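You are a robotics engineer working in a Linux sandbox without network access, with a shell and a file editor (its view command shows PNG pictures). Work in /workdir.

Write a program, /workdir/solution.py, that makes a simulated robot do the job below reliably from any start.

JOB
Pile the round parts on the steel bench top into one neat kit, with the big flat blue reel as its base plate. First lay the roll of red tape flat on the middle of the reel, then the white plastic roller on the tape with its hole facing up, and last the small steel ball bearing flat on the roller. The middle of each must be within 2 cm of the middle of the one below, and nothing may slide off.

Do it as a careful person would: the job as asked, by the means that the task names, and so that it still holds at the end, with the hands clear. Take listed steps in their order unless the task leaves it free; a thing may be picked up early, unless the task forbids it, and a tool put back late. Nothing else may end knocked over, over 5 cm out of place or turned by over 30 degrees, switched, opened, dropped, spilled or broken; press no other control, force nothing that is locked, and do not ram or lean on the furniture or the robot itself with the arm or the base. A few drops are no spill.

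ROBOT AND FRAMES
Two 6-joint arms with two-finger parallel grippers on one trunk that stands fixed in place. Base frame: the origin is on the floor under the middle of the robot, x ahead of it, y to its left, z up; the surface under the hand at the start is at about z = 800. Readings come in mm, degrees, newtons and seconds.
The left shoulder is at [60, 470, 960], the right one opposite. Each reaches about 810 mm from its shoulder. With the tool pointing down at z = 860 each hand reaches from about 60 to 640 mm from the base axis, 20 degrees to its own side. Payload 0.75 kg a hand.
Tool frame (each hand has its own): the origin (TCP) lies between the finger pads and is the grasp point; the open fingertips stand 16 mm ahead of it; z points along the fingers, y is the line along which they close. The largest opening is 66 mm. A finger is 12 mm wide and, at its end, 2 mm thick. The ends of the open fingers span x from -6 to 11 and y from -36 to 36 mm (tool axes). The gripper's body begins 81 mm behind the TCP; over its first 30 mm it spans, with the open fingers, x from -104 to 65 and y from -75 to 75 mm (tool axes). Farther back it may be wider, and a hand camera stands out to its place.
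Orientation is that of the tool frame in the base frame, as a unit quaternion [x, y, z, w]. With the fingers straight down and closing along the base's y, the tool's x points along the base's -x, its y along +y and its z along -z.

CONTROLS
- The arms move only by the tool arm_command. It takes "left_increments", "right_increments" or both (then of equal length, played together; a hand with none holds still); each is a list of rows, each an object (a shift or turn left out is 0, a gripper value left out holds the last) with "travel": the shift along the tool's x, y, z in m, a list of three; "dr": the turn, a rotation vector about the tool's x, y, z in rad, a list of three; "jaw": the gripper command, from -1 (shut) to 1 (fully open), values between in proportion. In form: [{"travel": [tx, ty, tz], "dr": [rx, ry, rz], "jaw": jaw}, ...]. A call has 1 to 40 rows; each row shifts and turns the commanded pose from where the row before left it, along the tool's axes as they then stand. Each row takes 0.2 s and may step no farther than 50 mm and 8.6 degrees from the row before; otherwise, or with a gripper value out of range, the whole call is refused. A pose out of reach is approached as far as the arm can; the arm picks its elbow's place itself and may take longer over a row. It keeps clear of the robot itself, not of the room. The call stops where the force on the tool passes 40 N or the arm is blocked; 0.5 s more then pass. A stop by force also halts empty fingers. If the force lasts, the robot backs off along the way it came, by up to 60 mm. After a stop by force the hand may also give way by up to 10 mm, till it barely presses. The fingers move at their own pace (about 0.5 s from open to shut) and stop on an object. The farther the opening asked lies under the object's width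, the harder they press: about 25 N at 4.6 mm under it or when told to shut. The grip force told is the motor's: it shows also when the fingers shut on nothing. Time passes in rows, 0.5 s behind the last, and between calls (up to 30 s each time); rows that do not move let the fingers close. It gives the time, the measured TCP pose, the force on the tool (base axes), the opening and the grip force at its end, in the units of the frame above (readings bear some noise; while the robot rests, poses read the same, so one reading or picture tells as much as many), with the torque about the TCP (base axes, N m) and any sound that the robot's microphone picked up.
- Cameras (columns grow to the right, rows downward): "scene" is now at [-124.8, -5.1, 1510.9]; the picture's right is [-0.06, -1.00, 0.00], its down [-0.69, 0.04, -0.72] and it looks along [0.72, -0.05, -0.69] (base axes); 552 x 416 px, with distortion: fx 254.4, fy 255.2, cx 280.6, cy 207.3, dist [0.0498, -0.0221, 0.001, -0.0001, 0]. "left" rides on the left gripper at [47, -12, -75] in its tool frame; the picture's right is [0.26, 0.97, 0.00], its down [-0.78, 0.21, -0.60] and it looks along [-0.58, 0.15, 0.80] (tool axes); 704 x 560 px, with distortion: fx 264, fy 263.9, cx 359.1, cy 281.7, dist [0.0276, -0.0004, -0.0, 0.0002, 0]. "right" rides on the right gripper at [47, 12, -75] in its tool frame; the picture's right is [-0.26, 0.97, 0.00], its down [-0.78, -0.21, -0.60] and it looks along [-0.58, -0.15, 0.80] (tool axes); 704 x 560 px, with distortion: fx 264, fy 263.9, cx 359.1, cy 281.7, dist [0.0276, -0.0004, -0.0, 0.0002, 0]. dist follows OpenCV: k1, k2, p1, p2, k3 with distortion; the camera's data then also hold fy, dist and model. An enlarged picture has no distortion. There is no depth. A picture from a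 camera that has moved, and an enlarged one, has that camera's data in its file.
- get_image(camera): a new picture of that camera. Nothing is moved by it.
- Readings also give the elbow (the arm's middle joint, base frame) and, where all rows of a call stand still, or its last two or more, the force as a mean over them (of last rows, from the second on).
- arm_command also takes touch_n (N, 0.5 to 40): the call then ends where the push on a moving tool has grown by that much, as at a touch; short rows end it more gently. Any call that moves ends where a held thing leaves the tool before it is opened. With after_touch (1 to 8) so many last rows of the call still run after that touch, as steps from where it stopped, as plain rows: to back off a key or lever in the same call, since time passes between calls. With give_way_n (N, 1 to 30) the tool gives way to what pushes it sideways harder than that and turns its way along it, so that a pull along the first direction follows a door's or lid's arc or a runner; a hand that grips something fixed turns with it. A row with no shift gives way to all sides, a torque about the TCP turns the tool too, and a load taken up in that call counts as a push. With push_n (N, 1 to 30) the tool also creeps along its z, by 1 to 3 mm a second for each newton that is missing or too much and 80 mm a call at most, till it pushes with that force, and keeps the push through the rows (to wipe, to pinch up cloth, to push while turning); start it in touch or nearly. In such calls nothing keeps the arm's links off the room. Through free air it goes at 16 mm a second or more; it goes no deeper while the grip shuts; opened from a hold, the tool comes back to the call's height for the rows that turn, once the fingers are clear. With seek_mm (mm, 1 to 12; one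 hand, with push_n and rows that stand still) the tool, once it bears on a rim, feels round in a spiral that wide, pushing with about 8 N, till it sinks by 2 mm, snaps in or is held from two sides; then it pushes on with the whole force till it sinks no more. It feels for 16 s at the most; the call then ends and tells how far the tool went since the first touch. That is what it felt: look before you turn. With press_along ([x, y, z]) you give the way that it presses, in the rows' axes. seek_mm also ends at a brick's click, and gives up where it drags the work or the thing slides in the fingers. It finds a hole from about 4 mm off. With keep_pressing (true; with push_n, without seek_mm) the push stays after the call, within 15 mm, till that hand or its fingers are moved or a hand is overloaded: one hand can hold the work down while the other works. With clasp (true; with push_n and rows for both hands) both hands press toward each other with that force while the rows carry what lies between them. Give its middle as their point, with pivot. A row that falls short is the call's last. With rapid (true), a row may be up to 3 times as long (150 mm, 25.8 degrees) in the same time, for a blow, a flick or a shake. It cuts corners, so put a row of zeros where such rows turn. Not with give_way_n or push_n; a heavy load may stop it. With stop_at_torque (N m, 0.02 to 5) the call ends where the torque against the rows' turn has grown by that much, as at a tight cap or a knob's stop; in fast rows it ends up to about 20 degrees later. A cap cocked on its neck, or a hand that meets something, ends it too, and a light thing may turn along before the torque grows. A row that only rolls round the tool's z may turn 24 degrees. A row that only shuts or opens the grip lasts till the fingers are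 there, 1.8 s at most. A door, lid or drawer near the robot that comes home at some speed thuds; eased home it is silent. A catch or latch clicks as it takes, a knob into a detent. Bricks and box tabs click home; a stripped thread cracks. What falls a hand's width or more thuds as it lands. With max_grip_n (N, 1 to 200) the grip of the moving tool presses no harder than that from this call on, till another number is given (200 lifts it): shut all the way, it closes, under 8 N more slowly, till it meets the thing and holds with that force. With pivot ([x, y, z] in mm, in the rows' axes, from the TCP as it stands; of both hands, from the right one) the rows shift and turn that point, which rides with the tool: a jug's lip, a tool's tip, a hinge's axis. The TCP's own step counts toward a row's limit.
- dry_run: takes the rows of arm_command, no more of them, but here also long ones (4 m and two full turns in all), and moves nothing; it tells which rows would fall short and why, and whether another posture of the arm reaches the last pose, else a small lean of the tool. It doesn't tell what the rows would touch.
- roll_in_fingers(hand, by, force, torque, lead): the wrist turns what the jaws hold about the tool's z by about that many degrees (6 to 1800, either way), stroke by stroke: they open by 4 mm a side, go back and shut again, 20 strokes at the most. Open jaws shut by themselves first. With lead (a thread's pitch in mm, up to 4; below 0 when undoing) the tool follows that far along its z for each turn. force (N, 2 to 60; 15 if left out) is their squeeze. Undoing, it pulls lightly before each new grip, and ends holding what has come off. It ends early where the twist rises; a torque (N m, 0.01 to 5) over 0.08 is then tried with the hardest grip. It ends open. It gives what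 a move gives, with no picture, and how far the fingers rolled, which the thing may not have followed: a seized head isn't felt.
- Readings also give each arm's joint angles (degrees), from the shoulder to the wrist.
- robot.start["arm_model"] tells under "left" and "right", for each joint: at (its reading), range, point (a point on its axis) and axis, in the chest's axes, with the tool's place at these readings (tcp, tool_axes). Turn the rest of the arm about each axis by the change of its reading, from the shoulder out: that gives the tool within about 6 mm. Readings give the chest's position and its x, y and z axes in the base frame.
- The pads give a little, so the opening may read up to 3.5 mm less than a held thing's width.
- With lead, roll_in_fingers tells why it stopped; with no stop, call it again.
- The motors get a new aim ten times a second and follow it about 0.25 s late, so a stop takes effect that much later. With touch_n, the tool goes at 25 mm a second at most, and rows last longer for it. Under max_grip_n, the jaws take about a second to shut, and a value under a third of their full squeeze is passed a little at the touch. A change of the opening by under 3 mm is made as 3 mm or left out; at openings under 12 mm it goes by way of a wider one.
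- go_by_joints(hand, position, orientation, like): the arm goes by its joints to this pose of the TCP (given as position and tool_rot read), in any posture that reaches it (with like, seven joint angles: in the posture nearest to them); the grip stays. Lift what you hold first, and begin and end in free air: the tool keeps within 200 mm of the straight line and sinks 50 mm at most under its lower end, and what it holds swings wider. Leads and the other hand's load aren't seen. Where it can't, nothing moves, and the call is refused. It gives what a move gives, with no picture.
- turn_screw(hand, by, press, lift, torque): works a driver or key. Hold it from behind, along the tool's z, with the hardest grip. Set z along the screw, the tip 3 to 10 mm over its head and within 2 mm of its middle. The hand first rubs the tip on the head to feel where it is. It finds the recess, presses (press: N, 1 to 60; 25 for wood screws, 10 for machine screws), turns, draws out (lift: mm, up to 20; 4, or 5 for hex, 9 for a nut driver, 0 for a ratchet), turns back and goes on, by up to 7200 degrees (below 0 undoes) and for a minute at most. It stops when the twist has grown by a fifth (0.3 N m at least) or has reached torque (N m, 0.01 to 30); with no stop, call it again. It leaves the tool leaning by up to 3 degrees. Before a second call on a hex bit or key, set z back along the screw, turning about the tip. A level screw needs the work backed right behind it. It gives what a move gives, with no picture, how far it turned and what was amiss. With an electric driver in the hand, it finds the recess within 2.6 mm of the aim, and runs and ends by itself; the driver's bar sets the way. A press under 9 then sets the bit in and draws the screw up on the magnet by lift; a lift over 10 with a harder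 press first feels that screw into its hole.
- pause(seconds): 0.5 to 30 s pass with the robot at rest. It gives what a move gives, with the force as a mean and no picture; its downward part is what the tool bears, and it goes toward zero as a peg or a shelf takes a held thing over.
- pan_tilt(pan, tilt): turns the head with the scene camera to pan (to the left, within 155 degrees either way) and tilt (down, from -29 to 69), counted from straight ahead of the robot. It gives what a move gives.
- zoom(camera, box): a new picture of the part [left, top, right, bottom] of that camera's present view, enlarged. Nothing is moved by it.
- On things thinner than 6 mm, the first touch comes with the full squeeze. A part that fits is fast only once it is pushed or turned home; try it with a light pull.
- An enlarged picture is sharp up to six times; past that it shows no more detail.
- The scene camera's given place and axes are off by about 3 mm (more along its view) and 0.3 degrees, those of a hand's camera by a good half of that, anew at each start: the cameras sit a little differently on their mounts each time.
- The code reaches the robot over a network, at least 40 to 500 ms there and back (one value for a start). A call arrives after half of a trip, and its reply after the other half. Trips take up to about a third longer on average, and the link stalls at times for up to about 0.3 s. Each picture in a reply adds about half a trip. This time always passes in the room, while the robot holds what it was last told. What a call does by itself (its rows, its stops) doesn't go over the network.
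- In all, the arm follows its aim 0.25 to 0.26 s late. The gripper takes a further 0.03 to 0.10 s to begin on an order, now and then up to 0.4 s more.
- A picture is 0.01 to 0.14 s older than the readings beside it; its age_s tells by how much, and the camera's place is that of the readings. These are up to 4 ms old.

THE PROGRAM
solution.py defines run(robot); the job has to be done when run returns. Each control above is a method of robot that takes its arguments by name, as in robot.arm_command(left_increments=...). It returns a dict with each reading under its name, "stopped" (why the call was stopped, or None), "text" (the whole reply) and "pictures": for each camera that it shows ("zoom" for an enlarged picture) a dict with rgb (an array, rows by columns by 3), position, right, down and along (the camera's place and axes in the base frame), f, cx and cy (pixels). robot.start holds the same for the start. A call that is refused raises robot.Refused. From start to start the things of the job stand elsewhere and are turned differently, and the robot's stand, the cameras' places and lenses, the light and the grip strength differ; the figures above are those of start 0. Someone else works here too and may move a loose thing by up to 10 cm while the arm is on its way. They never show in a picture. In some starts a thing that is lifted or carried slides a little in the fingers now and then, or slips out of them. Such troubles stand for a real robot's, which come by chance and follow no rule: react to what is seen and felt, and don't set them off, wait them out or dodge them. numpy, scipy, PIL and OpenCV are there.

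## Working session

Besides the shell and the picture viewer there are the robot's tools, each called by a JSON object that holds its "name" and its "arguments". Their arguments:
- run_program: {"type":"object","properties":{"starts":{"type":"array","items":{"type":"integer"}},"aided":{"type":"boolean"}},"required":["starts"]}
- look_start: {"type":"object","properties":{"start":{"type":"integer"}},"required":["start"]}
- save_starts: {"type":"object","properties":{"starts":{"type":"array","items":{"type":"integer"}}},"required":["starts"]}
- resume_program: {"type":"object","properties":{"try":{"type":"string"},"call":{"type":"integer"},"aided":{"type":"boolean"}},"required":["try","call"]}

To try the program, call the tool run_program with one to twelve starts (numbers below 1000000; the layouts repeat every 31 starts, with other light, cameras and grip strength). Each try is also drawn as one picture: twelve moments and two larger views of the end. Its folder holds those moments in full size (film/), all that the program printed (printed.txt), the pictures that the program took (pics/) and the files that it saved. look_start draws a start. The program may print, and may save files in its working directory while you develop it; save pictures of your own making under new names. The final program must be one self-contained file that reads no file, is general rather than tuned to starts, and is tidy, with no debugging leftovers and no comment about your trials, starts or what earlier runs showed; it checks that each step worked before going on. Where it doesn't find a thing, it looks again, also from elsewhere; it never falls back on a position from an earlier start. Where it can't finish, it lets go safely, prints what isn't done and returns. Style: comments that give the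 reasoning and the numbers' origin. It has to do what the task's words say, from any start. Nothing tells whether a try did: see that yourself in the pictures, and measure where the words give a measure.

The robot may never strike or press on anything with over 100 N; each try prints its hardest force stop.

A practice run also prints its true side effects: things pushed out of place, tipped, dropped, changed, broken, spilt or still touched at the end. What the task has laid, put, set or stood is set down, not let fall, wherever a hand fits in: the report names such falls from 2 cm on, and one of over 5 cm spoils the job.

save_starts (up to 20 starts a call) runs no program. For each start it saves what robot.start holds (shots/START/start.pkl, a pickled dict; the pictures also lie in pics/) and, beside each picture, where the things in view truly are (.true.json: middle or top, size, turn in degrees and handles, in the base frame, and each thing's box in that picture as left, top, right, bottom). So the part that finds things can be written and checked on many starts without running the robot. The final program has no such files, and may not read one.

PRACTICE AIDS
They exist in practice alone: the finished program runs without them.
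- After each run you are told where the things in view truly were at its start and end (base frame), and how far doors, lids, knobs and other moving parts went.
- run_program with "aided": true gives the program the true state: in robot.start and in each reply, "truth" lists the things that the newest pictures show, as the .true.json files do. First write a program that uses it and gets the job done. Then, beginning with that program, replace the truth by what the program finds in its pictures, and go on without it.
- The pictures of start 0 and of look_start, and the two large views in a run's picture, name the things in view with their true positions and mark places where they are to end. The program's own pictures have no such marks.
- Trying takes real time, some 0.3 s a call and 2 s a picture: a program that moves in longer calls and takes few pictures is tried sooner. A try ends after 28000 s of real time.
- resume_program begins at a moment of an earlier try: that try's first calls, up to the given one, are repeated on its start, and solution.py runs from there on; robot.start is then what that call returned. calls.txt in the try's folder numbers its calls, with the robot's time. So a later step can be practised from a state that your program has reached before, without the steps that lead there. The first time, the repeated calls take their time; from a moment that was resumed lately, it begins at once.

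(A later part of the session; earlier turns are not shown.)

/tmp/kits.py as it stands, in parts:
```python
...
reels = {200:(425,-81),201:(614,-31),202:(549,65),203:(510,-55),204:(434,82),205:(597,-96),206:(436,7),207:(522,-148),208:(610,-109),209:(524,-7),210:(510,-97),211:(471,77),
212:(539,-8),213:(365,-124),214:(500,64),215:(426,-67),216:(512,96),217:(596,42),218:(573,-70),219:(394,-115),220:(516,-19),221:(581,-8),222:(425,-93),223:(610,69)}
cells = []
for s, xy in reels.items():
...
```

{"name": "run_program", "arguments": {"starts": [235,236,237,238,239,240,241,242,243,244,245,246]}}

```text
start 235: the program ran to its end; ended at 144 s after 101 calls; force stops 0; side effects: none; picture: runs/027_start235/film.png
truly, at the start (base frame, mm): insulating tape middle [515.0, -177.0, 809.0], turned 170.0 degrees; component reel middle [434.0, 82.0, 806.0], turned -153.0 degrees; idler roller middle [483.0, 389.0, 815.0], turned -169.0 degrees; ball bearing middle [368.0, -207.0, 806.0], turned 135.0 degrees; solder bar middle [373.0, -209.0, 612.0], turned -87.0 degrees; bars drawer middle [479.0, -300.0, 633.0], slid to 0.0 (shut 0.0, open 363.0)
truly, at the end (base frame, mm): insulating tape middle [433.0, 78.0, 821.0], turned -142.0 degrees; component reel middle [434.0, 82.0, 806.0], turned -153.0 degrees; idler roller middle [433.0, 76.0, 846.0], turned 155.0 degrees; ball bearing middle [430.0, 73.0, 867.0], turned 110.0 degrees; open paste jar middle [460.0, 566.0, 833.0], turned -90.0 degrees; paste stencil middle [449.0, -745.0, 810.0], turned 90.0 degrees; lid middle [450.0, 806.0, 868.0], turned -80.0 degrees; viscometer power switch middle [646.0, 480.0, 846.0], turned to 0.0 degrees (shut 0.0, open 90.0); solder paste jar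 middle [450.0, 806.0, 836.0], turned -80.0 degrees; paste spatula middle [370.0, 595.0, 613.0], turned -96.0 degrees; solder bar middle [371.0, -390.0, 612.0], turned -88.0 degrees; spatulas drawer middle [479.0, 600.0, 633.0], slid to 0.0 (shut 0.0, open 363.0); viscometer spindle middle [740.0, 480.0, 1047.0], turned to 0.0 degrees (shut 0.0, open 360.0); paste stencil middle [750.0, -621.0, 1040.0], turned -90.0 degrees; bars drawer middle [479.0, -300.0, 633.0], slid to 0.0 (shut 0.0, open 363.0); lid middle [420.0, 926.0, 868.0], turned -105.0 degrees
truly, parts that move: bars drawer slides from 0 (shut) to 363 (open) mm: 0 at the start, 0 to 0 on the way, 0 at the end; viscometer power switch turns from 0 (shut) to 90 (open) degrees: 0 at the start, 0 to 0 on the way, 0 at the end; spatulas drawer slides from 0 (shut) to 363 (open) mm: 0 at the start, 0 to 0 on the way, 0 at the end; viscometer spindle turns from 0 (shut) to 360 (open) degrees: 0 at the start, 0 to 0 on the way, 0 at the end; tension gauge power switch turns from 0 (shut) to 90 (open) degrees: 0 at the start, 0 to 0 on the way, 0 at the end; viscometer head slides from 0 (shut) to 56 (open) mm: 0 at the start, 0 to 0 on the way, 0 at the end
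The kit is complete.

start 236: the program ran to its end; ended at 211 s after 142 calls; force stops 0; side effects: none; picture: runs/027_start236/film.png
truly, at the start (base frame, mm): insulating tape middle [501.0, -414.0, 809.0], turned -33.0 degrees; component reel middle [597.0, -96.0, 806.0], turned -179.0 degrees; idler roller middle [507.0, 129.0, 815.0], turned 38.0 degrees; ball bearing middle [352.0, -373.0, 806.0], turned -123.0 degrees; paste stencil middle [750.0, -621.0, 1040.0], turned -90.0 degrees; paste stencil middle [449.0, -745.0, 810.0], turned 90.0 degrees; paste stencil middle [764.0, -621.0, 1136.0], turned -90.0 degrees
truly, at the end (base frame, mm): insulating tape middle [598.0, -96.0, 821.0], turned 48.0 degrees; component reel middle [597.0, -96.0, 806.0], turned -179.0 degrees; idler roller middle [599.0, -96.0, 846.0], turned 23.0 degrees; ball bearing middle [597.0, -95.0, 867.0], turned -48.0 degrees; lid middle [450.0, 634.0, 868.0], turned -80.0 degrees; solder paste jar middle [450.0, 634.0, 836.0], turned -80.0 degrees; open paste jar middle [460.0, 394.0, 833.0], turned -90.0 degrees; lid middle [420.0, 754.0, 868.0], turned -105.0 degrees; solder paste jar middle [420.0, 754.0, 836.0], turned -105.0 degrees; paste stencil middle [449.0, -745.0, 810.0], turned 90.0 degrees; viscometer power switch middle [646.0, 480.0, 846.0], turned to 0.0 degrees (shut 0.0, open 90.0); paste spatula middle [370.0, 595.0, 613.0], turned -96.0 degrees; solder bar middle [371.0, -390.0, 612.0], turned -88.0 degrees; spatulas drawer middle [479.0, 600.0, 633.0], slid to 0.0 (shut 0.0, open 363.0); viscometer spindle middle [740.0, 480.0, 1047.0], turned to 0.0 degrees (shut 0.0, open 360.0); paste stencil middle [750.0, -621.0, 1040.0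], turned -90.0 degrees
truly, parts that move: viscometer power switch turns from 0 (shut) to 90 (open) degrees: 0 at the start, 0 to 0 on the way, 0 at the end; spatulas drawer slides from 0 (shut) to 363 (open) mm: 0 at the start, 0 to 0 on the way, 0 at the end; viscometer spindle turns from 0 (shut) to 360 (open) degrees: 0 at the start, 0 to 0 on the way, 0 at the end; paste mixer start button slides from 0 (shut) to 4 (open) mm: -0 at the start, -0 to -0 on the way, -0 at the end; bars drawer slides from 0 (shut) to 363 (open) mm: 0 at the start, 0 to 0 on the way, 0 at the end; tension gauge power switch turns from 0 (shut) to 90 (open) degrees: 0 at the start, 0 to 0 on the way, 0 at the end
Once more: the tape is no longer where it was.
The kit is complete.

start 237: the program ran to its end; ended at 124 s after 101 calls; force stops 0; side effects: none; picture: runs/027_start237/film.png
truly, at the start (base frame, mm): insulating tape middle [557.0, -331.0, 809.0], turned 89.0 degrees; component reel middle [436.0, 7.0, 806.0], turned 72.0 degrees; idler roller middle [375.0, 204.0, 815.0], turned 37.0 degrees; ball bearing middle [364.0, -220.0, 806.0], turned 156.0 degrees; bars drawer middle [479.0, -250.0, 633.0], slid to 0.0 (shut 0.0, open 363.0); solder bar middle [371.0, -340.0, 612.0], turned -88.0 degrees; open paste jar middle [460.0, 438.0, 833.0], turned -90.0 degrees; solder bar middle [373.0, -159.0, 612.0], turned -87.0 degrees
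truly, at the end (base frame, mm): insulating tape middle [434.0, 6.0, 821.0], turned 124.0 degrees; component reel middle [436.0, 7.0, 806.0], turned 72.0 degrees; idler roller middle [432.0, 5.0, 846.0], turned 24.0 degrees; ball bearing middle [430.0, 3.0, 867.0], turned 170.0 degrees; open paste jar middle [460.0, 438.0, 833.0], turned -90.0 degrees; lid middle [450.0, 678.0, 868.0], turned -80.0 degrees; solder paste jar middle [450.0, 678.0, 836.0], turned -80.0 degrees; paste stencil middle [449.0, -695.0, 810.0], turned 90.0 degrees; lid middle [420.0, 798.0, 868.0], turned -105.0 degrees; solder paste jar middle [420.0, 798.0, 836.0], turned -105.0 degrees; viscometer power switch middle [646.0, 530.0, 846.0], turned to 0.0 degrees (shut 0.0, open 90.0); paste spatula middle [370.0, 645.0, 613.0], turned -96.0 degrees; spatulas drawer middle [479.0, 650.0, 633.0], slid to 0.0 (shut 0.0, open 363.0); viscometer spindle middle [740.0, 530.0, 1047.0], turned to 0.0 degrees (shut 0.0, open 360.0); solder bar middle [371.0, -340.0, 612.0], turned -88.0 degrees; paste stencil middle [750.0, -571.0, 1040.0], turned -90.0 degrees
truly, parts that move: bars drawer slides from 0 (shut) to 363 (open) mm: 0 at the start, 0 to 0 on the way, 0 at the end; viscometer power switch turns from 0 (shut) to 90 (open) degrees: 0 at the start, 0 to 0 on the way, 0 at the end; viscometer spindle turns from 0 (shut) to 360 (open) degrees: 0 at the start, 0 to 0 on the way, 0 at the end; spatulas drawer slides from 0 (shut) to 363 (open) mm: 0 at the start, 0 to 0 on the way, 0 at the end; tension gauge power switch turns from 0 (shut) to 90 (open) degrees: 0 at the start, 0 to 0 on the way, 0 at the end
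The kit is complete.

start 238: the program ran to its end; ended at 141 s after 103 calls; force stops 0; side effects: none; picture: runs/027_start238/film.png
truly, at the start (base frame, mm): insulating tape middle [456.0, -367.0, 809.0], turned 57.0 degrees; component reel middle [522.0, -148.0, 806.0], turned -150.0 degrees; idler roller middle [461.0, 79.0, 815.0], turned 163.0 degrees; ball bearing middle [376.0, -409.0, 806.0], turned -100.0 degrees; paste stencil middle [449.0, -695.0, 810.0], turned 90.0 degrees; open paste jar middle [460.0, 340.0, 833.0], turned -90.0 degrees; solder bar middle [371.0, -340.0, 612.0], turned -88.0 degrees
truly, at the end (base frame, mm): insulating tape middle [521.0, -149.0, 821.0], turned 77.0 degrees; component reel middle [522.0, -146.0, 806.0], turned -151.0 degrees; idler roller middle [529.0, -148.0, 846.0], turned 118.0 degrees; ball bearing middle [528.0, -150.0, 867.0], turned -61.0 degrees; lid middle [450.0, 580.0, 868.0], turned -80.0 degrees; solder paste jar middle [450.0, 580.0, 836.0], turned -80.0 degrees; lid middle [420.0, 700.0, 868.0], turned -105.0 degrees; solder paste jar middle [420.0, 700.0, 836.0], turned -105.0 degrees; open paste jar middle [460.0, 340.0, 833.0], turned -90.0 degrees; paste stencil middle [449.0, -695.0, 810.0], turned 90.0 degrees; viscometer power switch middle [646.0, 530.0, 846.0], turned to 0.0 degrees (shut 0.0, open 90.0); paste spatula middle [370.0, 645.0, 613.0], turned -96.0 degrees; viscometer spindle middle [740.0, 530.0, 1047.0], turned to 0.0 degrees (shut 0.0, open 360.0); solder bar middle [371.0, -340.0, 612.0], turned -88.0 degrees; spatulas drawer middle [479.0, 650.0, 633.0], slid to 0.0 (shut 0.0, open 363.0); paste stencil middle [750.0, -571.0, 1040.0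], turned -90.0 degrees
truly, parts that move: viscometer power switch turns from 0 (shut) to 90 (open) degrees: 0 at the start, 0 to 0 on the way, 0 at the end; spatulas drawer slides from 0 (shut) to 363 (open) mm: 0 at the start, 0 to 0 on the way, 0 at the end; viscometer spindle turns from 0 (shut) to 360 (open) degrees: 0 at the start, 0 to 0 on the way, 0 at the end; bars drawer slides from 0 (shut) to 363 (open) mm: 0 at the start, 0 to 0 on the way, 0 at the end; tension gauge power switch turns from 0 (shut) to 90 (open) degrees: 0 at the start, 0 to 0 on the way, 0 at the end
The kit is complete.

start 239: the program ran to its end; ended at 247 s after 164 calls; force stops 0; side effects: none; picture: runs/027_start239/film.png
truly, at the start (base frame, mm): insulating tape middle [491.0, -284.0, 809.0], turned -5.0 degrees; component reel middle [610.0, -109.0, 806.0], turned -132.0 degrees; idler roller middle [413.0, 145.0, 815.0], turned 59.0 degrees; ball bearing middle [392.0, -279.0, 806.0], turned 96.0 degrees; open paste jar middle [460.0, 376.0, 833.0], turned -90.0 degrees; bars drawer middle [479.0, -350.0, 633.0], slid to 0.0 (shut 0.0, open 363.0); solder bar middle [373.0, -259.0, 612.0], turned -87.0 degrees
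truly, at the end (base frame, mm): insulating tape middle [613.0, -107.0, 821.0], turned -29.0 degrees; component reel middle [610.0, -109.0, 806.0], turned -132.0 degrees; idler roller middle [608.0, -110.0, 846.0], turned 32.0 degrees; ball bearing middle [609.0, -108.0, 867.0], turned 125.0 degrees; lid middle [450.0, 616.0, 868.0], turned -80.0 degrees; solder paste jar middle [450.0, 616.0, 836.0], turned -80.0 degrees; open paste jar middle [460.0, 376.0, 833.0], turned -90.0 degrees; lid middle [420.0, 736.0, 868.0], turned -105.0 degrees; solder paste jar middle [420.0, 736.0, 836.0], turned -105.0 degrees; paste stencil middle [449.0, -795.0, 810.0], turned 90.0 degrees; viscometer power switch middle [646.0, 430.0, 846.0], turned to 0.0 degrees (shut 0.0, open 90.0); paste spatula middle [370.0, 545.0, 613.0], turned -96.0 degrees; solder bar middle [371.0, -440.0, 612.0], turned -88.0 degrees; spatulas drawer middle [479.0, 550.0, 633.0], slid to 0.0 (shut 0.0, open 363.0); bars drawer middle [479.0, -350.0, 633.0], slid to 0.0 (shut 0.0, open 363.0); viscometer spindle middle [740.0, 430.0, 1047.0], turned to 0.0 degrees (shut 0.0, open 360.0)
truly, parts that move: bars drawer slides from 0 (shut) to 363 (open) mm: 0 at the start, 0 to 0 on the way, 0 at the end; viscometer power switch turns from 0 (shut) to 90 (open) degrees: 0 at the start, 0 to 0 on the way, 0 at the end; spatulas drawer slides from 0 (shut) to 363 (open) mm: 0 at the start, 0 to 0 on the way, 0 at the end; viscometer spindle turns from 0 (shut) to 360 (open) degrees: 0 at the start, 0 to 0 on the way, 0 at the end; tension gauge power switch turns from 0 (shut) to 90 (open) degrees: 0 at the start, 0 to 0 on the way, 0 at the end; paste mixer start button slides from 0 (shut) to 4 (open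) mm: -0 at the start, -0 to -0 on the way, -0 at the end
Once more: the tape is no longer where it was.
Once more: the right arm stopped in row 5 (right hand): the held thing left the tool; the commanded pose is now the measured one.
The kit is complete.

start 240: the program ran to its end; ended at 198 s after 121 calls; force stops 0; side effects: none; picture: runs/027_start240/film.png
truly, at the start (base frame, mm): insulating tape middle [471.0, -209.0, 809.0], turned 52.0 degrees; component reel middle [524.0, -7.0, 806.0], turned 177.0 degrees; idler roller middle [340.0, 178.0, 815.0], turned -90.0 degrees; ball bearing middle [333.0, -65.0, 806.0], turned 156.0 degrees; open paste jar middle [460.0, 447.0, 833.0], turned -90.0 degrees
truly, at the end (base frame, mm): insulating tape middle [526.0, -4.0, 821.0], turned 63.0 degrees; component reel middle [524.0, -7.0, 806.0], turned 177.0 degrees; idler roller middle [525.0, -2.0, 846.0], turned -49.0 degrees; ball bearing middle [522.0, -1.0, 867.0], turned 179.0 degrees; open paste jar middle [460.0, 447.0, 833.0], turned -90.0 degrees; lid middle [450.0, 687.0, 868.0], turned -80.0 degrees; solder paste jar middle [450.0, 687.0, 836.0], turned -80.0 degrees; paste stencil middle [449.0, -745.0, 810.0], turned 90.0 degrees; lid middle [420.0, 807.0, 868.0], turned -105.0 degrees; viscometer power switch middle [646.0, 480.0, 846.0], turned to 0.0 degrees (shut 0.0, open 90.0); solder paste jar middle [420.0, 807.0, 836.0], turned -105.0 degrees; paste spatula middle [370.0, 595.0, 613.0], turned -96.0 degrees; spatulas drawer middle [479.0, 600.0, 633.0], slid to 0.0 (shut 0.0, open 363.0); solder bar middle [371.0, -390.0, 612.0], turned -88.0 degrees; viscometer spindle middle [740.0, 480.0, 1047.0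], turned to 0.0 degrees (shut 0.0, open 360.0); paste stencil middle [750.0, -621.0, 1040.0], turned -90.0 degrees
truly, parts that move: viscometer power switch turns from 0 (shut) to 90 (open) degrees: 0 at the start, 0 to 0 on the way, 0 at the end; spatulas drawer slides from 0 (shut) to 363 (open) mm: 0 at the start, 0 to 0 on the way, 0 at the end; viscometer spindle turns from 0 (shut) to 360 (open) degrees: 0 at the start, 0 to 0 on the way, 0 at the end; bars drawer slides from 0 (shut) to 363 (open) mm: 0 at the start, 0 to 0 on the way, 0 at the end; tension gauge power switch turns from 0 (shut) to 90 (open) degrees: 0 at the start, 0 to 0 on the way, 0 at the end
Once more: the tape is no longer where it was.
The kit is complete.

start 241: the program ran to its end; ended at 140 s after 102 calls; force stops 0; side effects: none; picture: runs/027_start241/film.png
truly, at the start (base frame, mm): insulating tape middle [630.0, -353.0, 809.0], turned -44.0 degrees; component reel middle [510.0, -97.0, 806.0], turned -126.0 degrees; idler roller middle [403.0, 77.0, 815.0], turned 70.0 degrees; ball bearing middle [318.0, -252.0, 806.0], turned -17.0 degrees; paste stencil middle [449.0, -745.0, 810.0], turned 90.0 degrees; open paste jar middle [460.0, 372.0, 833.0], turned -90.0 degrees; solder bar middle [373.0, -209.0, 612.0], turned -87.0 degrees
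truly, at the end (base frame, mm): insulating tape middle [510.0, -96.0, 821.0], turned 23.0 degrees; component reel middle [510.0, -97.0, 806.0], turned -126.0 degrees; idler roller middle [512.0, -96.0, 846.0], turned 52.0 degrees; ball bearing middle [511.0, -96.0, 867.0], turned -19.0 degrees; lid middle [450.0, 612.0, 868.0], turned -80.0 degrees; solder paste jar middle [450.0, 612.0, 836.0], turned -80.0 degrees; open paste jar middle [460.0, 372.0, 833.0], turned -90.0 degrees; lid middle [420.0, 732.0, 868.0], turned -105.0 degrees; solder paste jar middle [420.0, 732.0, 836.0], turned -105.0 degrees; paste stencil middle [449.0, -745.0, 810.0], turned 90.0 degrees; viscometer power switch middle [646.0, 480.0, 846.0], turned to 0.0 degrees (shut 0.0, open 90.0); paste spatula middle [369.0, 595.0, 613.0], turned -95.0 degrees; spatulas drawer middle [479.0, 600.0, 633.0], slid to 0.0 (shut 0.0, open 363.0); solder bar middle [372.0, -390.0, 612.0], turned -88.0 degrees; viscometer spindle middle [740.0, 480.0, 1047.0], turned to 0.0 degrees (shut 0.0, open 360.0); paste stencil middle [750.0, -620.0, 1040.0], turned -90.0 degrees
truly, parts that move: viscometer power switch turns from 0 (shut) to 90 (open) degrees: 0 at the start, 0 to 0 on the way, 0 at the end; spatulas drawer slides from 0 (shut) to 363 (open) mm: 0 at the start, 0 to 0 on the way, 0 at the end; viscometer spindle turns from 0 (shut) to 360 (open) degrees: 0 at the start, 0 to 0 on the way, 0 at the end; paste mixer start button slides from 0 (shut) to 4 (open) mm: -0 at the start, -0 to -0 on the way, -0 at the end; bars drawer slides from 0 (shut) to 363 (open) mm: 0 at the start, 0 to 0 on the way, 0 at the end; tension gauge power switch turns from 0 (shut) to 90 (open) degrees: 0 at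 the start, 0 to 0 on the way, 0 at the end
The kit is complete.

start 242: the program ran to its end; ended at 252 s after 179 calls; force stops 0; side effects: none; picture: runs/027_start242/film.png
truly, at the start (base frame, mm): insulating tape middle [616.0, -276.0, 809.0], turned -56.0 degrees; component reel middle [471.0, 77.0, 806.0], turned 160.0 degrees; idler roller middle [423.0, 255.0, 815.0], turned 98.0 degrees; ball bearing middle [440.0, -147.0, 806.0], turned 81.0 degrees; paste stencil middle [499.0, -745.0, 810.0], turned 90.0 degrees
truly, at the end (base frame, mm): insulating tape middle [470.0, 74.0, 821.0], turned 14.0 degrees; component reel middle [471.0, 77.0, 806.0], turned 160.0 degrees; idler roller middle [469.0, 73.0, 846.0], turned 83.0 degrees; ball bearing middle [470.0, 73.0, 867.0], turned 122.0 degrees; open paste jar middle [574.0, 480.0, 833.0], turned -90.0 degrees; lid middle [564.0, 720.0, 868.0], turned -80.0 degrees; paste stencil middle [499.0, -745.0, 810.0], turned 90.0 degrees; solder paste jar middle [564.0, 720.0, 836.0], turned -80.0 degrees; paste spatula middle [420.0, 595.0, 613.0], turned -96.0 degrees; viscometer power switch middle [696.0, 480.0, 846.0], turned to 0.0 degrees (shut 0.0, open 90.0); solder bar middle [421.0, -390.0, 612.0], turned -88.0 degrees; solder paste jar middle [534.0, 840.0, 836.0], turned -105.0 degrees; spatulas drawer middle [529.0, 600.0, 633.0], slid to 0.0 (shut 0.0, open 363.0)
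truly, parts that move: viscometer power switch turns from 0 (shut) to 90 (open) degrees: 0 at the start, 0 to 0 on the way, 0 at the end; spatulas drawer slides from 0 (shut) to 363 (open) mm: 0 at the start, 0 to 0 on the way, 0 at the end; bars drawer slides from 0 (shut) to 363 (open) mm: 0 at the start, 0 to 0 on the way, 0 at the end; tension gauge power switch turns from 0 (shut) to 90 (open) degrees: 0 at the start, 0 to 0 on the way, 0 at the end
Once more: the right arm stopped in row 12 (right hand): the held thing left the tool; the commanded pose is now the measured one.
Once more: the right arm stopped in row 12 (right hand): the held thing left the tool; the commanded pose is now the measured one.
The kit is complete.

start 243: the program ran to its end; ended at 169 s after 104 calls; force stops 0; side effects: none; picture: runs/027_start243/film.png
truly, at the start (base frame, mm): insulating tape middle [469.0, -184.0, 809.0], turned 26.0 degrees; component reel middle [539.0, -8.0, 806.0], turned -28.0 degrees; idler roller middle [340.0, 112.0, 815.0], turned 157.0 degrees; ball bearing middle [325.0, -296.0, 806.0], turned 138.0 degrees; open paste jar middle [460.0, 418.0, 833.0], turned -90.0 degrees; bars drawer middle [479.0, -300.0, 633.0], slid to 0.0 (shut 0.0, open 363.0); paste stencil middle [750.0, -621.0, 1040.0], turned -90.0 degrees; paste stencil middle [764.0, -622.0, 992.0], turned -90.0 degrees; solder bar middle [371.0, -390.0, 612.0], turned -88.0 degrees; paste stencil middle [770.0, -623.0, 1088.0], turned -90.0 degrees; paste stencil middle [764.0, -621.0, 1136.0], turned -90.0 degrees; paste stencil middle [770.0, -618.0, 944.0], turned -90.0 degrees; paste stencil middle [750.0, -622.0, 896.0], turned -90.0 degrees
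truly, at the end (base frame, mm): insulating tape middle [540.0, -5.0, 821.0], turned 60.0 degrees; component reel middle [539.0, -8.0, 806.0], turned -28.0 degrees; idler roller middle [542.0, -5.0, 846.0], turned 136.0 degrees; ball bearing middle [544.0, -3.0, 867.0], turned -151.0 degrees; lid middle [450.0, 658.0, 868.0], turned -80.0 degrees; open paste jar middle [460.0, 418.0, 833.0], turned -90.0 degrees; solder paste jar middle [450.0, 658.0, 836.0], turned -80.0 degrees; lid middle [420.0, 778.0, 868.0], turned -105.0 degrees; paste stencil middle [449.0, -745.0, 810.0], turned 90.0 degrees; solder paste jar middle [420.0, 778.0, 836.0], turned -105.0 degrees; viscometer power switch middle [646.0, 480.0, 846.0], turned to 0.0 degrees (shut 0.0, open 90.0); paste spatula middle [370.0, 595.0, 613.0], turned -96.0 degrees; solder bar middle [371.0, -390.0, 612.0], turned -88.0 degrees; spatulas drawer middle [479.0, 600.0, 633.0], slid to 0.0 (shut 0.0, open 363.0); viscometer spindle middle [740.0, 480.0, 1047.0], turned to 0.0 degrees (shut 0.0, open 360.0); paste stencil middle [750.0, -621.0, 1040.0], turned -90.0 degrees
truly, parts that move: bars drawer slides from 0 (shut) to 363 (open) mm: 0 at the start, 0 to 0 on the way, 0 at the end; viscometer power switch turns from 0 (shut) to 90 (open) degrees: 0 at the start, 0 to 0 on the way, 0 at the end; spatulas drawer slides from 0 (shut) to 363 (open) mm: 0 at the start, 0 to 0 on the way, 0 at the end; viscometer spindle turns from 0 (shut) to 360 (open) degrees: 0 at the start, 0 to 0 on the way, 0 at the end; tension gauge power switch turns from 0 (shut) to 90 (open) degrees: 0 at the start, 0 to 0 on the way, 0 at the end; paste mixer start button slides from 0 (shut) to 4 (open) mm: -0 at the start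, -0 to -0 on the way, -0 at the end
The kit is complete.

start 244: the program ran to its end; ended at 121 s after 102 calls; force stops 0; side effects: none; picture: runs/027_start244/film.png
truly, at the start (base frame, mm): insulating tape middle [613.0, -264.0, 809.0], turned 92.0 degrees; component reel middle [365.0, -124.0, 806.0], turned 88.0 degrees; idler roller middle [350.0, 23.0, 815.0], turned -62.0 degrees; ball bearing middle [363.0, -361.0, 806.0], turned 169.0 degrees; bars drawer middle [479.0, -350.0, 633.0], slid to 0.0 (shut 0.0, open 363.0); solder bar middle [371.0, -440.0, 612.0], turned -88.0 degrees; solder bar middle [373.0, -259.0, 612.0], turned -87.0 degrees; open paste jar middle [460.0, 393.0, 833.0], turned -90.0 degrees; paste stencil middle [449.0, -795.0, 810.0], turned 90.0 degrees
truly, at the end (base frame, mm): insulating tape middle [366.0, -121.0, 821.0], turned 122.0 degrees; component reel middle [365.0, -124.0, 806.0], turned 88.0 degrees; idler roller middle [365.0, -119.0, 846.0], turned -73.0 degrees; ball bearing middle [365.0, -119.0, 867.0], turned -150.0 degrees; lid middle [450.0, 633.0, 868.0], turned -80.0 degrees; solder paste jar middle [450.0, 633.0, 836.0], turned -80.0 degrees; open paste jar middle [460.0, 393.0, 833.0], turned -90.0 degrees; lid middle [420.0, 753.0, 868.0], turned -105.0 degrees; solder paste jar middle [420.0, 753.0, 836.0], turned -105.0 degrees; paste stencil middle [449.0, -795.0, 810.0], turned 90.0 degrees; viscometer power switch middle [646.0, 430.0, 846.0], turned to 0.0 degrees (shut 0.0, open 90.0); solder bar middle [371.0, -440.0, 612.0], turned -88.0 degrees; paste spatula middle [370.0, 545.0, 613.0], turned -96.0 degrees; spatulas drawer middle [479.0, 550.0, 633.0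], slid to 0.0 (shut 0.0, open 363.0); bars drawer middle [479.0, -350.0, 633.0], slid to 0.0 (shut 0.0, open 363.0); viscometer spindle middle [740.0, 430.0, 1047.0], turned to 0.0 degrees (shut 0.0, open 360.0)
truly, parts that move: bars drawer slides from 0 (shut) to 363 (open) mm: 0 at the start, 0 to 0 on the way, 0 at the end; viscometer power switch turns from 0 (shut) to 90 (open) degrees: 0 at the start, 0 to 0 on the way, 0 at the end; paste mixer start button slides from 0 (shut) to 4 (open) mm: -0 at the start, -0 to -0 on the way, -0 at the end; spatulas drawer slides from 0 (shut) to 363 (open) mm: 0 at the start, 0 to 0 on the way, 0 at the end; viscometer spindle turns from 0 (shut) to 360 (open) degrees: 0 at the start, 0 to 0 on the way, 0 at the end; tension gauge power switch turns from 0 (shut) to 90 (open) degrees: 0 at the start, 0 to 0 on the way, 0 at the end
The kit is complete.

start 245: the program ran to its end; ended at 191 s after 129 calls; force stops 0; side effects: none; picture: runs/027_start245/film.png
truly, at the start (base frame, mm): insulating tape middle [476.0, -241.0, 809.0], turned 25.0 degrees; component reel middle [500.0, 64.0, 806.0], turned -179.0 degrees; idler roller middle [424.0, 250.0, 815.0], turned 43.0 degrees; ball bearing middle [397.0, -85.0, 806.0], turned 121.0 degrees; open paste jar middle [433.0, 530.0, 833.0], turned -90.0 degrees; bars drawer middle [479.0, -250.0, 633.0], slid to 0.0 (shut 0.0, open 363.0); solder bar middle [373.0, -159.0, 612.0], turned -87.0 degrees; solder bar middle [371.0, -340.0, 612.0], turned -88.0 degrees
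truly, at the end (base frame, mm): insulating tape middle [498.0, 59.0, 821.0], turned 99.0 degrees; component reel middle [500.0, 64.0, 806.0], turned -178.0 degrees; idler roller middle [498.0, 57.0, 846.0], turned 20.0 degrees; ball bearing middle [499.0, 56.0, 867.0], turned 141.0 degrees; open paste jar middle [433.0, 530.0, 833.0], turned -90.0 degrees; paste stencil middle [449.0, -695.0, 810.0], turned 90.0 degrees; lid middle [423.0, 770.0, 868.0], turned -80.0 degrees; solder paste jar middle [423.0, 770.0, 836.0], turned -80.0 degrees; viscometer power switch middle [646.0, 530.0, 846.0], turned to 0.0 degrees (shut 0.0, open 90.0); paste spatula middle [370.0, 645.0, 613.0], turned -96.0 degrees; lid middle [393.0, 890.0, 868.0], turned -105.0 degrees; spatulas drawer middle [479.0, 650.0, 633.0], slid to 0.0 (shut 0.0, open 363.0); viscometer spindle middle [740.0, 530.0, 1047.0], turned to 0.0 degrees (shut 0.0, open 360.0); solder paste jar middle [393.0, 890.0, 836.0], turned -105.0 degrees; solder bar middle [371.0, -340.0, 612.0], turned -88.0 degrees; paste stencil middle [750.0, -571.0, 1040.0], turned -90.0 degrees
truly, parts that move: bars drawer slides from 0 (shut) to 363 (open) mm: 0 at the start, 0 to 0 on the way, 0 at the end; viscometer power switch turns from 0 (shut) to 90 (open) degrees: 0 at the start, 0 to 0 on the way, 0 at the end; spatulas drawer slides from 0 (shut) to 363 (open) mm: 0 at the start, 0 to 0 on the way, 0 at the end; viscometer spindle turns from 0 (shut) to 360 (open) degrees: 0 at the start, 0 to 0 on the way, 0 at the end; tension gauge power switch turns from 0 (shut) to 90 (open) degrees: 0 at the start, 0 to 0 on the way, 0 at the end
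Once more: the left arm stopped in row 4 (left hand): the held thing left the tool; the commanded pose is now the measured one.
The kit is complete.

start 246: the program ran to its end; ended at 150 s after 104 calls; force stops 0; side effects: none; picture: runs/027_start246/film.png
truly, at the start (base frame, mm): insulating tape middle [670.0, -271.0, 809.0], turned 143.0 degrees; component reel middle [426.0, -67.0, 806.0], turned -60.0 degrees; idler roller middle [457.0, 131.0, 815.0], turned -114.0 degrees; ball bearing middle [457.0, -353.0, 806.0], turned 68.0 degrees; solder bar middle [421.0, -390.0, 612.0], turned -88.0 degrees; bars drawer middle [529.0, -300.0, 633.0], slid to 0.0 (shut 0.0, open 363.0); solder bar middle [423.0, -209.0, 612.0], turned -87.0 degrees; open paste jar middle [510.0, 412.0, 833.0], turned -90.0 degrees
truly, at the end (base frame, mm): insulating tape middle [424.0, -68.0, 821.0], turned 173.0 degrees; component reel middle [426.0, -67.0, 806.0], turned -60.0 degrees; idler roller middle [426.0, -72.0, 846.0], turned -129.0 degrees; ball bearing middle [423.0, -73.0, 867.0], turned 99.0 degrees; open paste jar middle [510.0, 412.0, 833.0], turned -90.0 degrees; solder paste jar middle [500.0, 652.0, 836.0], turned -80.0 degrees; solder paste jar middle [470.0, 772.0, 836.0], turned -105.0 degrees; paste stencil middle [499.0, -745.0, 810.0], turned 90.0 degrees; paste spatula middle [420.0, 595.0, 613.0], turned -96.0 degrees; viscometer power switch middle [696.0, 480.0, 846.0], turned to 0.0 degrees (shut 0.0, open 90.0); solder bar middle [421.0, -390.0, 612.0], turned -88.0 degrees; spatulas drawer middle [529.0, 600.0, 633.0], slid to 0.0 (shut 0.0, open 363.0)
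truly, parts that move: bars drawer slides from 0 (shut) to 363 (open) mm: 0 at the start, 0 to 0 on the way, 0 at the end; viscometer power switch turns from 0 (shut) to 90 (open) degrees: 0 at the start, 0 to 0 on the way, 0 at the end; spatulas drawer slides from 0 (shut) to 363 (open) mm: 0 at the start, 0 to 0 on the way, 0 at the end; tension gauge power switch turns from 0 (shut) to 90 (open) degrees: 0 at the start, 0 to 0 on the way, 0 at the end
The kit is complete.
```

```bash
cd /workdir && md5sum solution.py runs/027_start246/solution.py && python3 - <<'E'
s=open('/tmp/kits.py').read()
s=s.replace("cells = []","reels = {211:reels[211],224:(373,-8),225:(418,-70),226:(390,-17),227:(575,-10),228:(453,-10),229:(491,-144),230:(573,-112),**{k:reels[k-31] for k in range(231,247)}}\ncells = []").replace("02[25]_","02[67]_")
open('/tmp/kits2.py','w').write(s)
E
python3 -B /tmp/kits2.py; cat runs/02[67]_*/printed.txt | sed 's/the \(left\|right\) arm stopped.*left the tool.*/slip-out/' | sort | uniq -c; grep -n -i -E "open\(|truth|pickle|debug|start [0-9]" solution.py
```

```text
de2242a8f3fa58a9ab41dfabb14ec01b  solution.py
de2242a8f3fa58a9ab41dfabb14ec01b  runs/027_start246/solution.py
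      5 Once more: slip-out
      2 Once more: the bearing is no longer where it was.
      5 Once more: the tape is no longer where it was.
     24 The kit is complete.
```

View /tmp/kits.png

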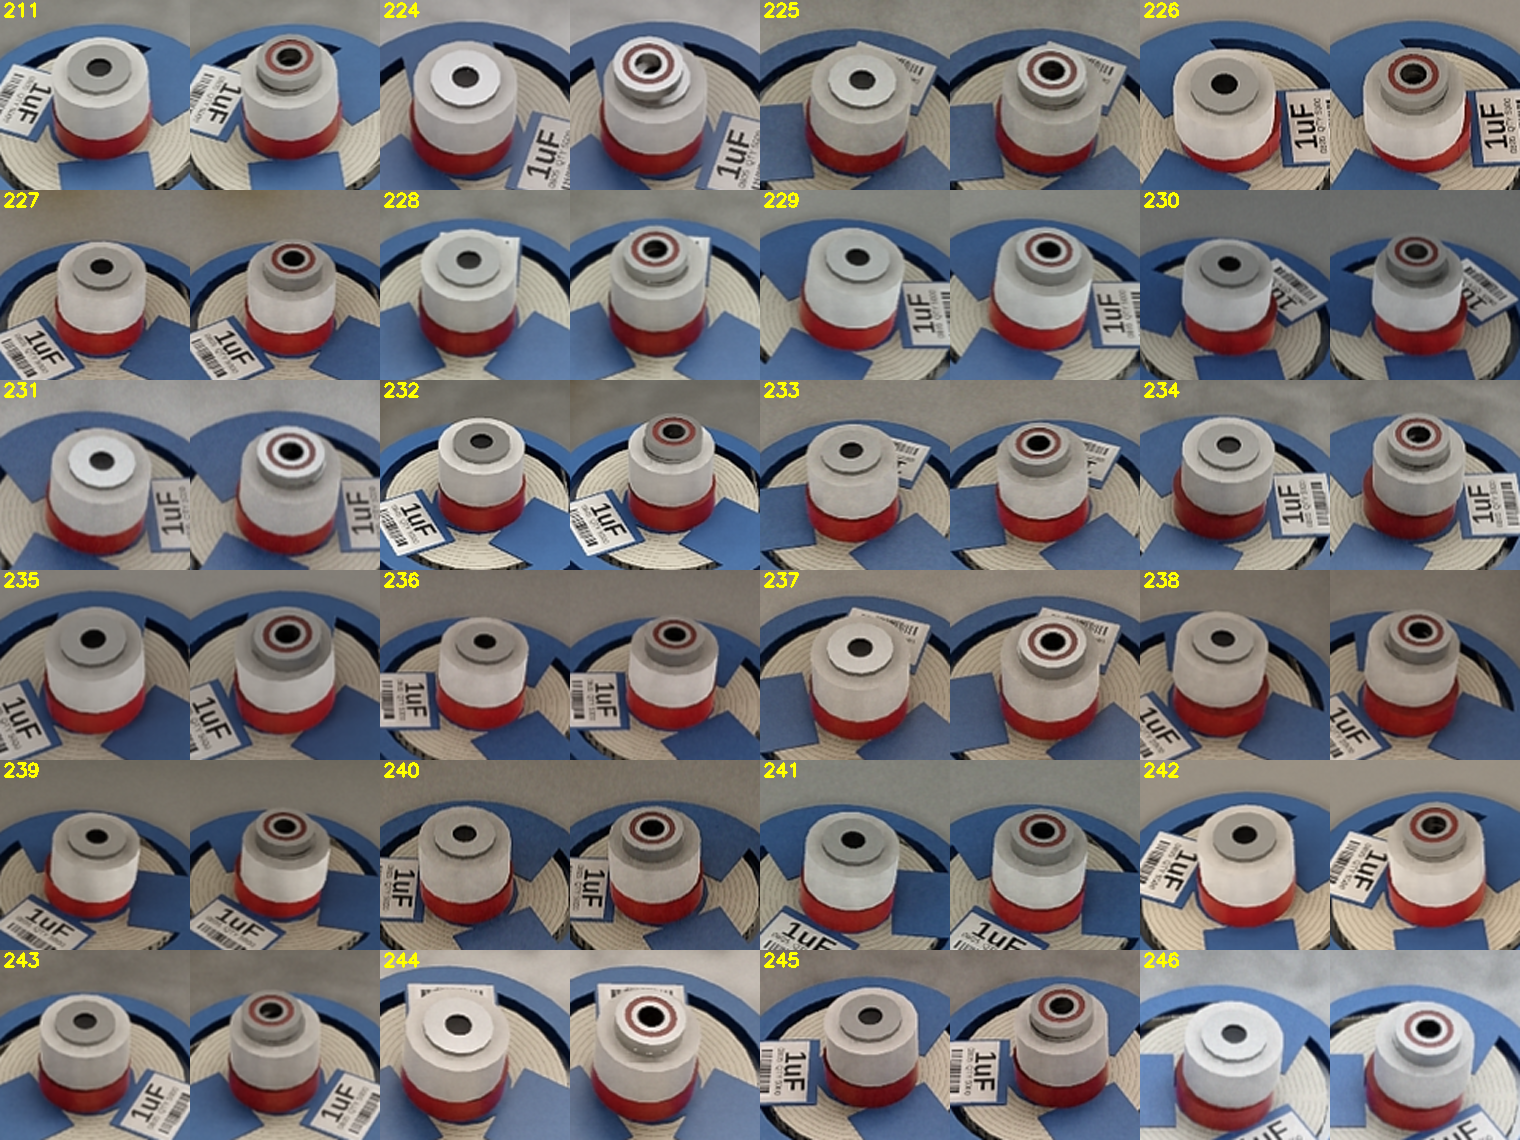

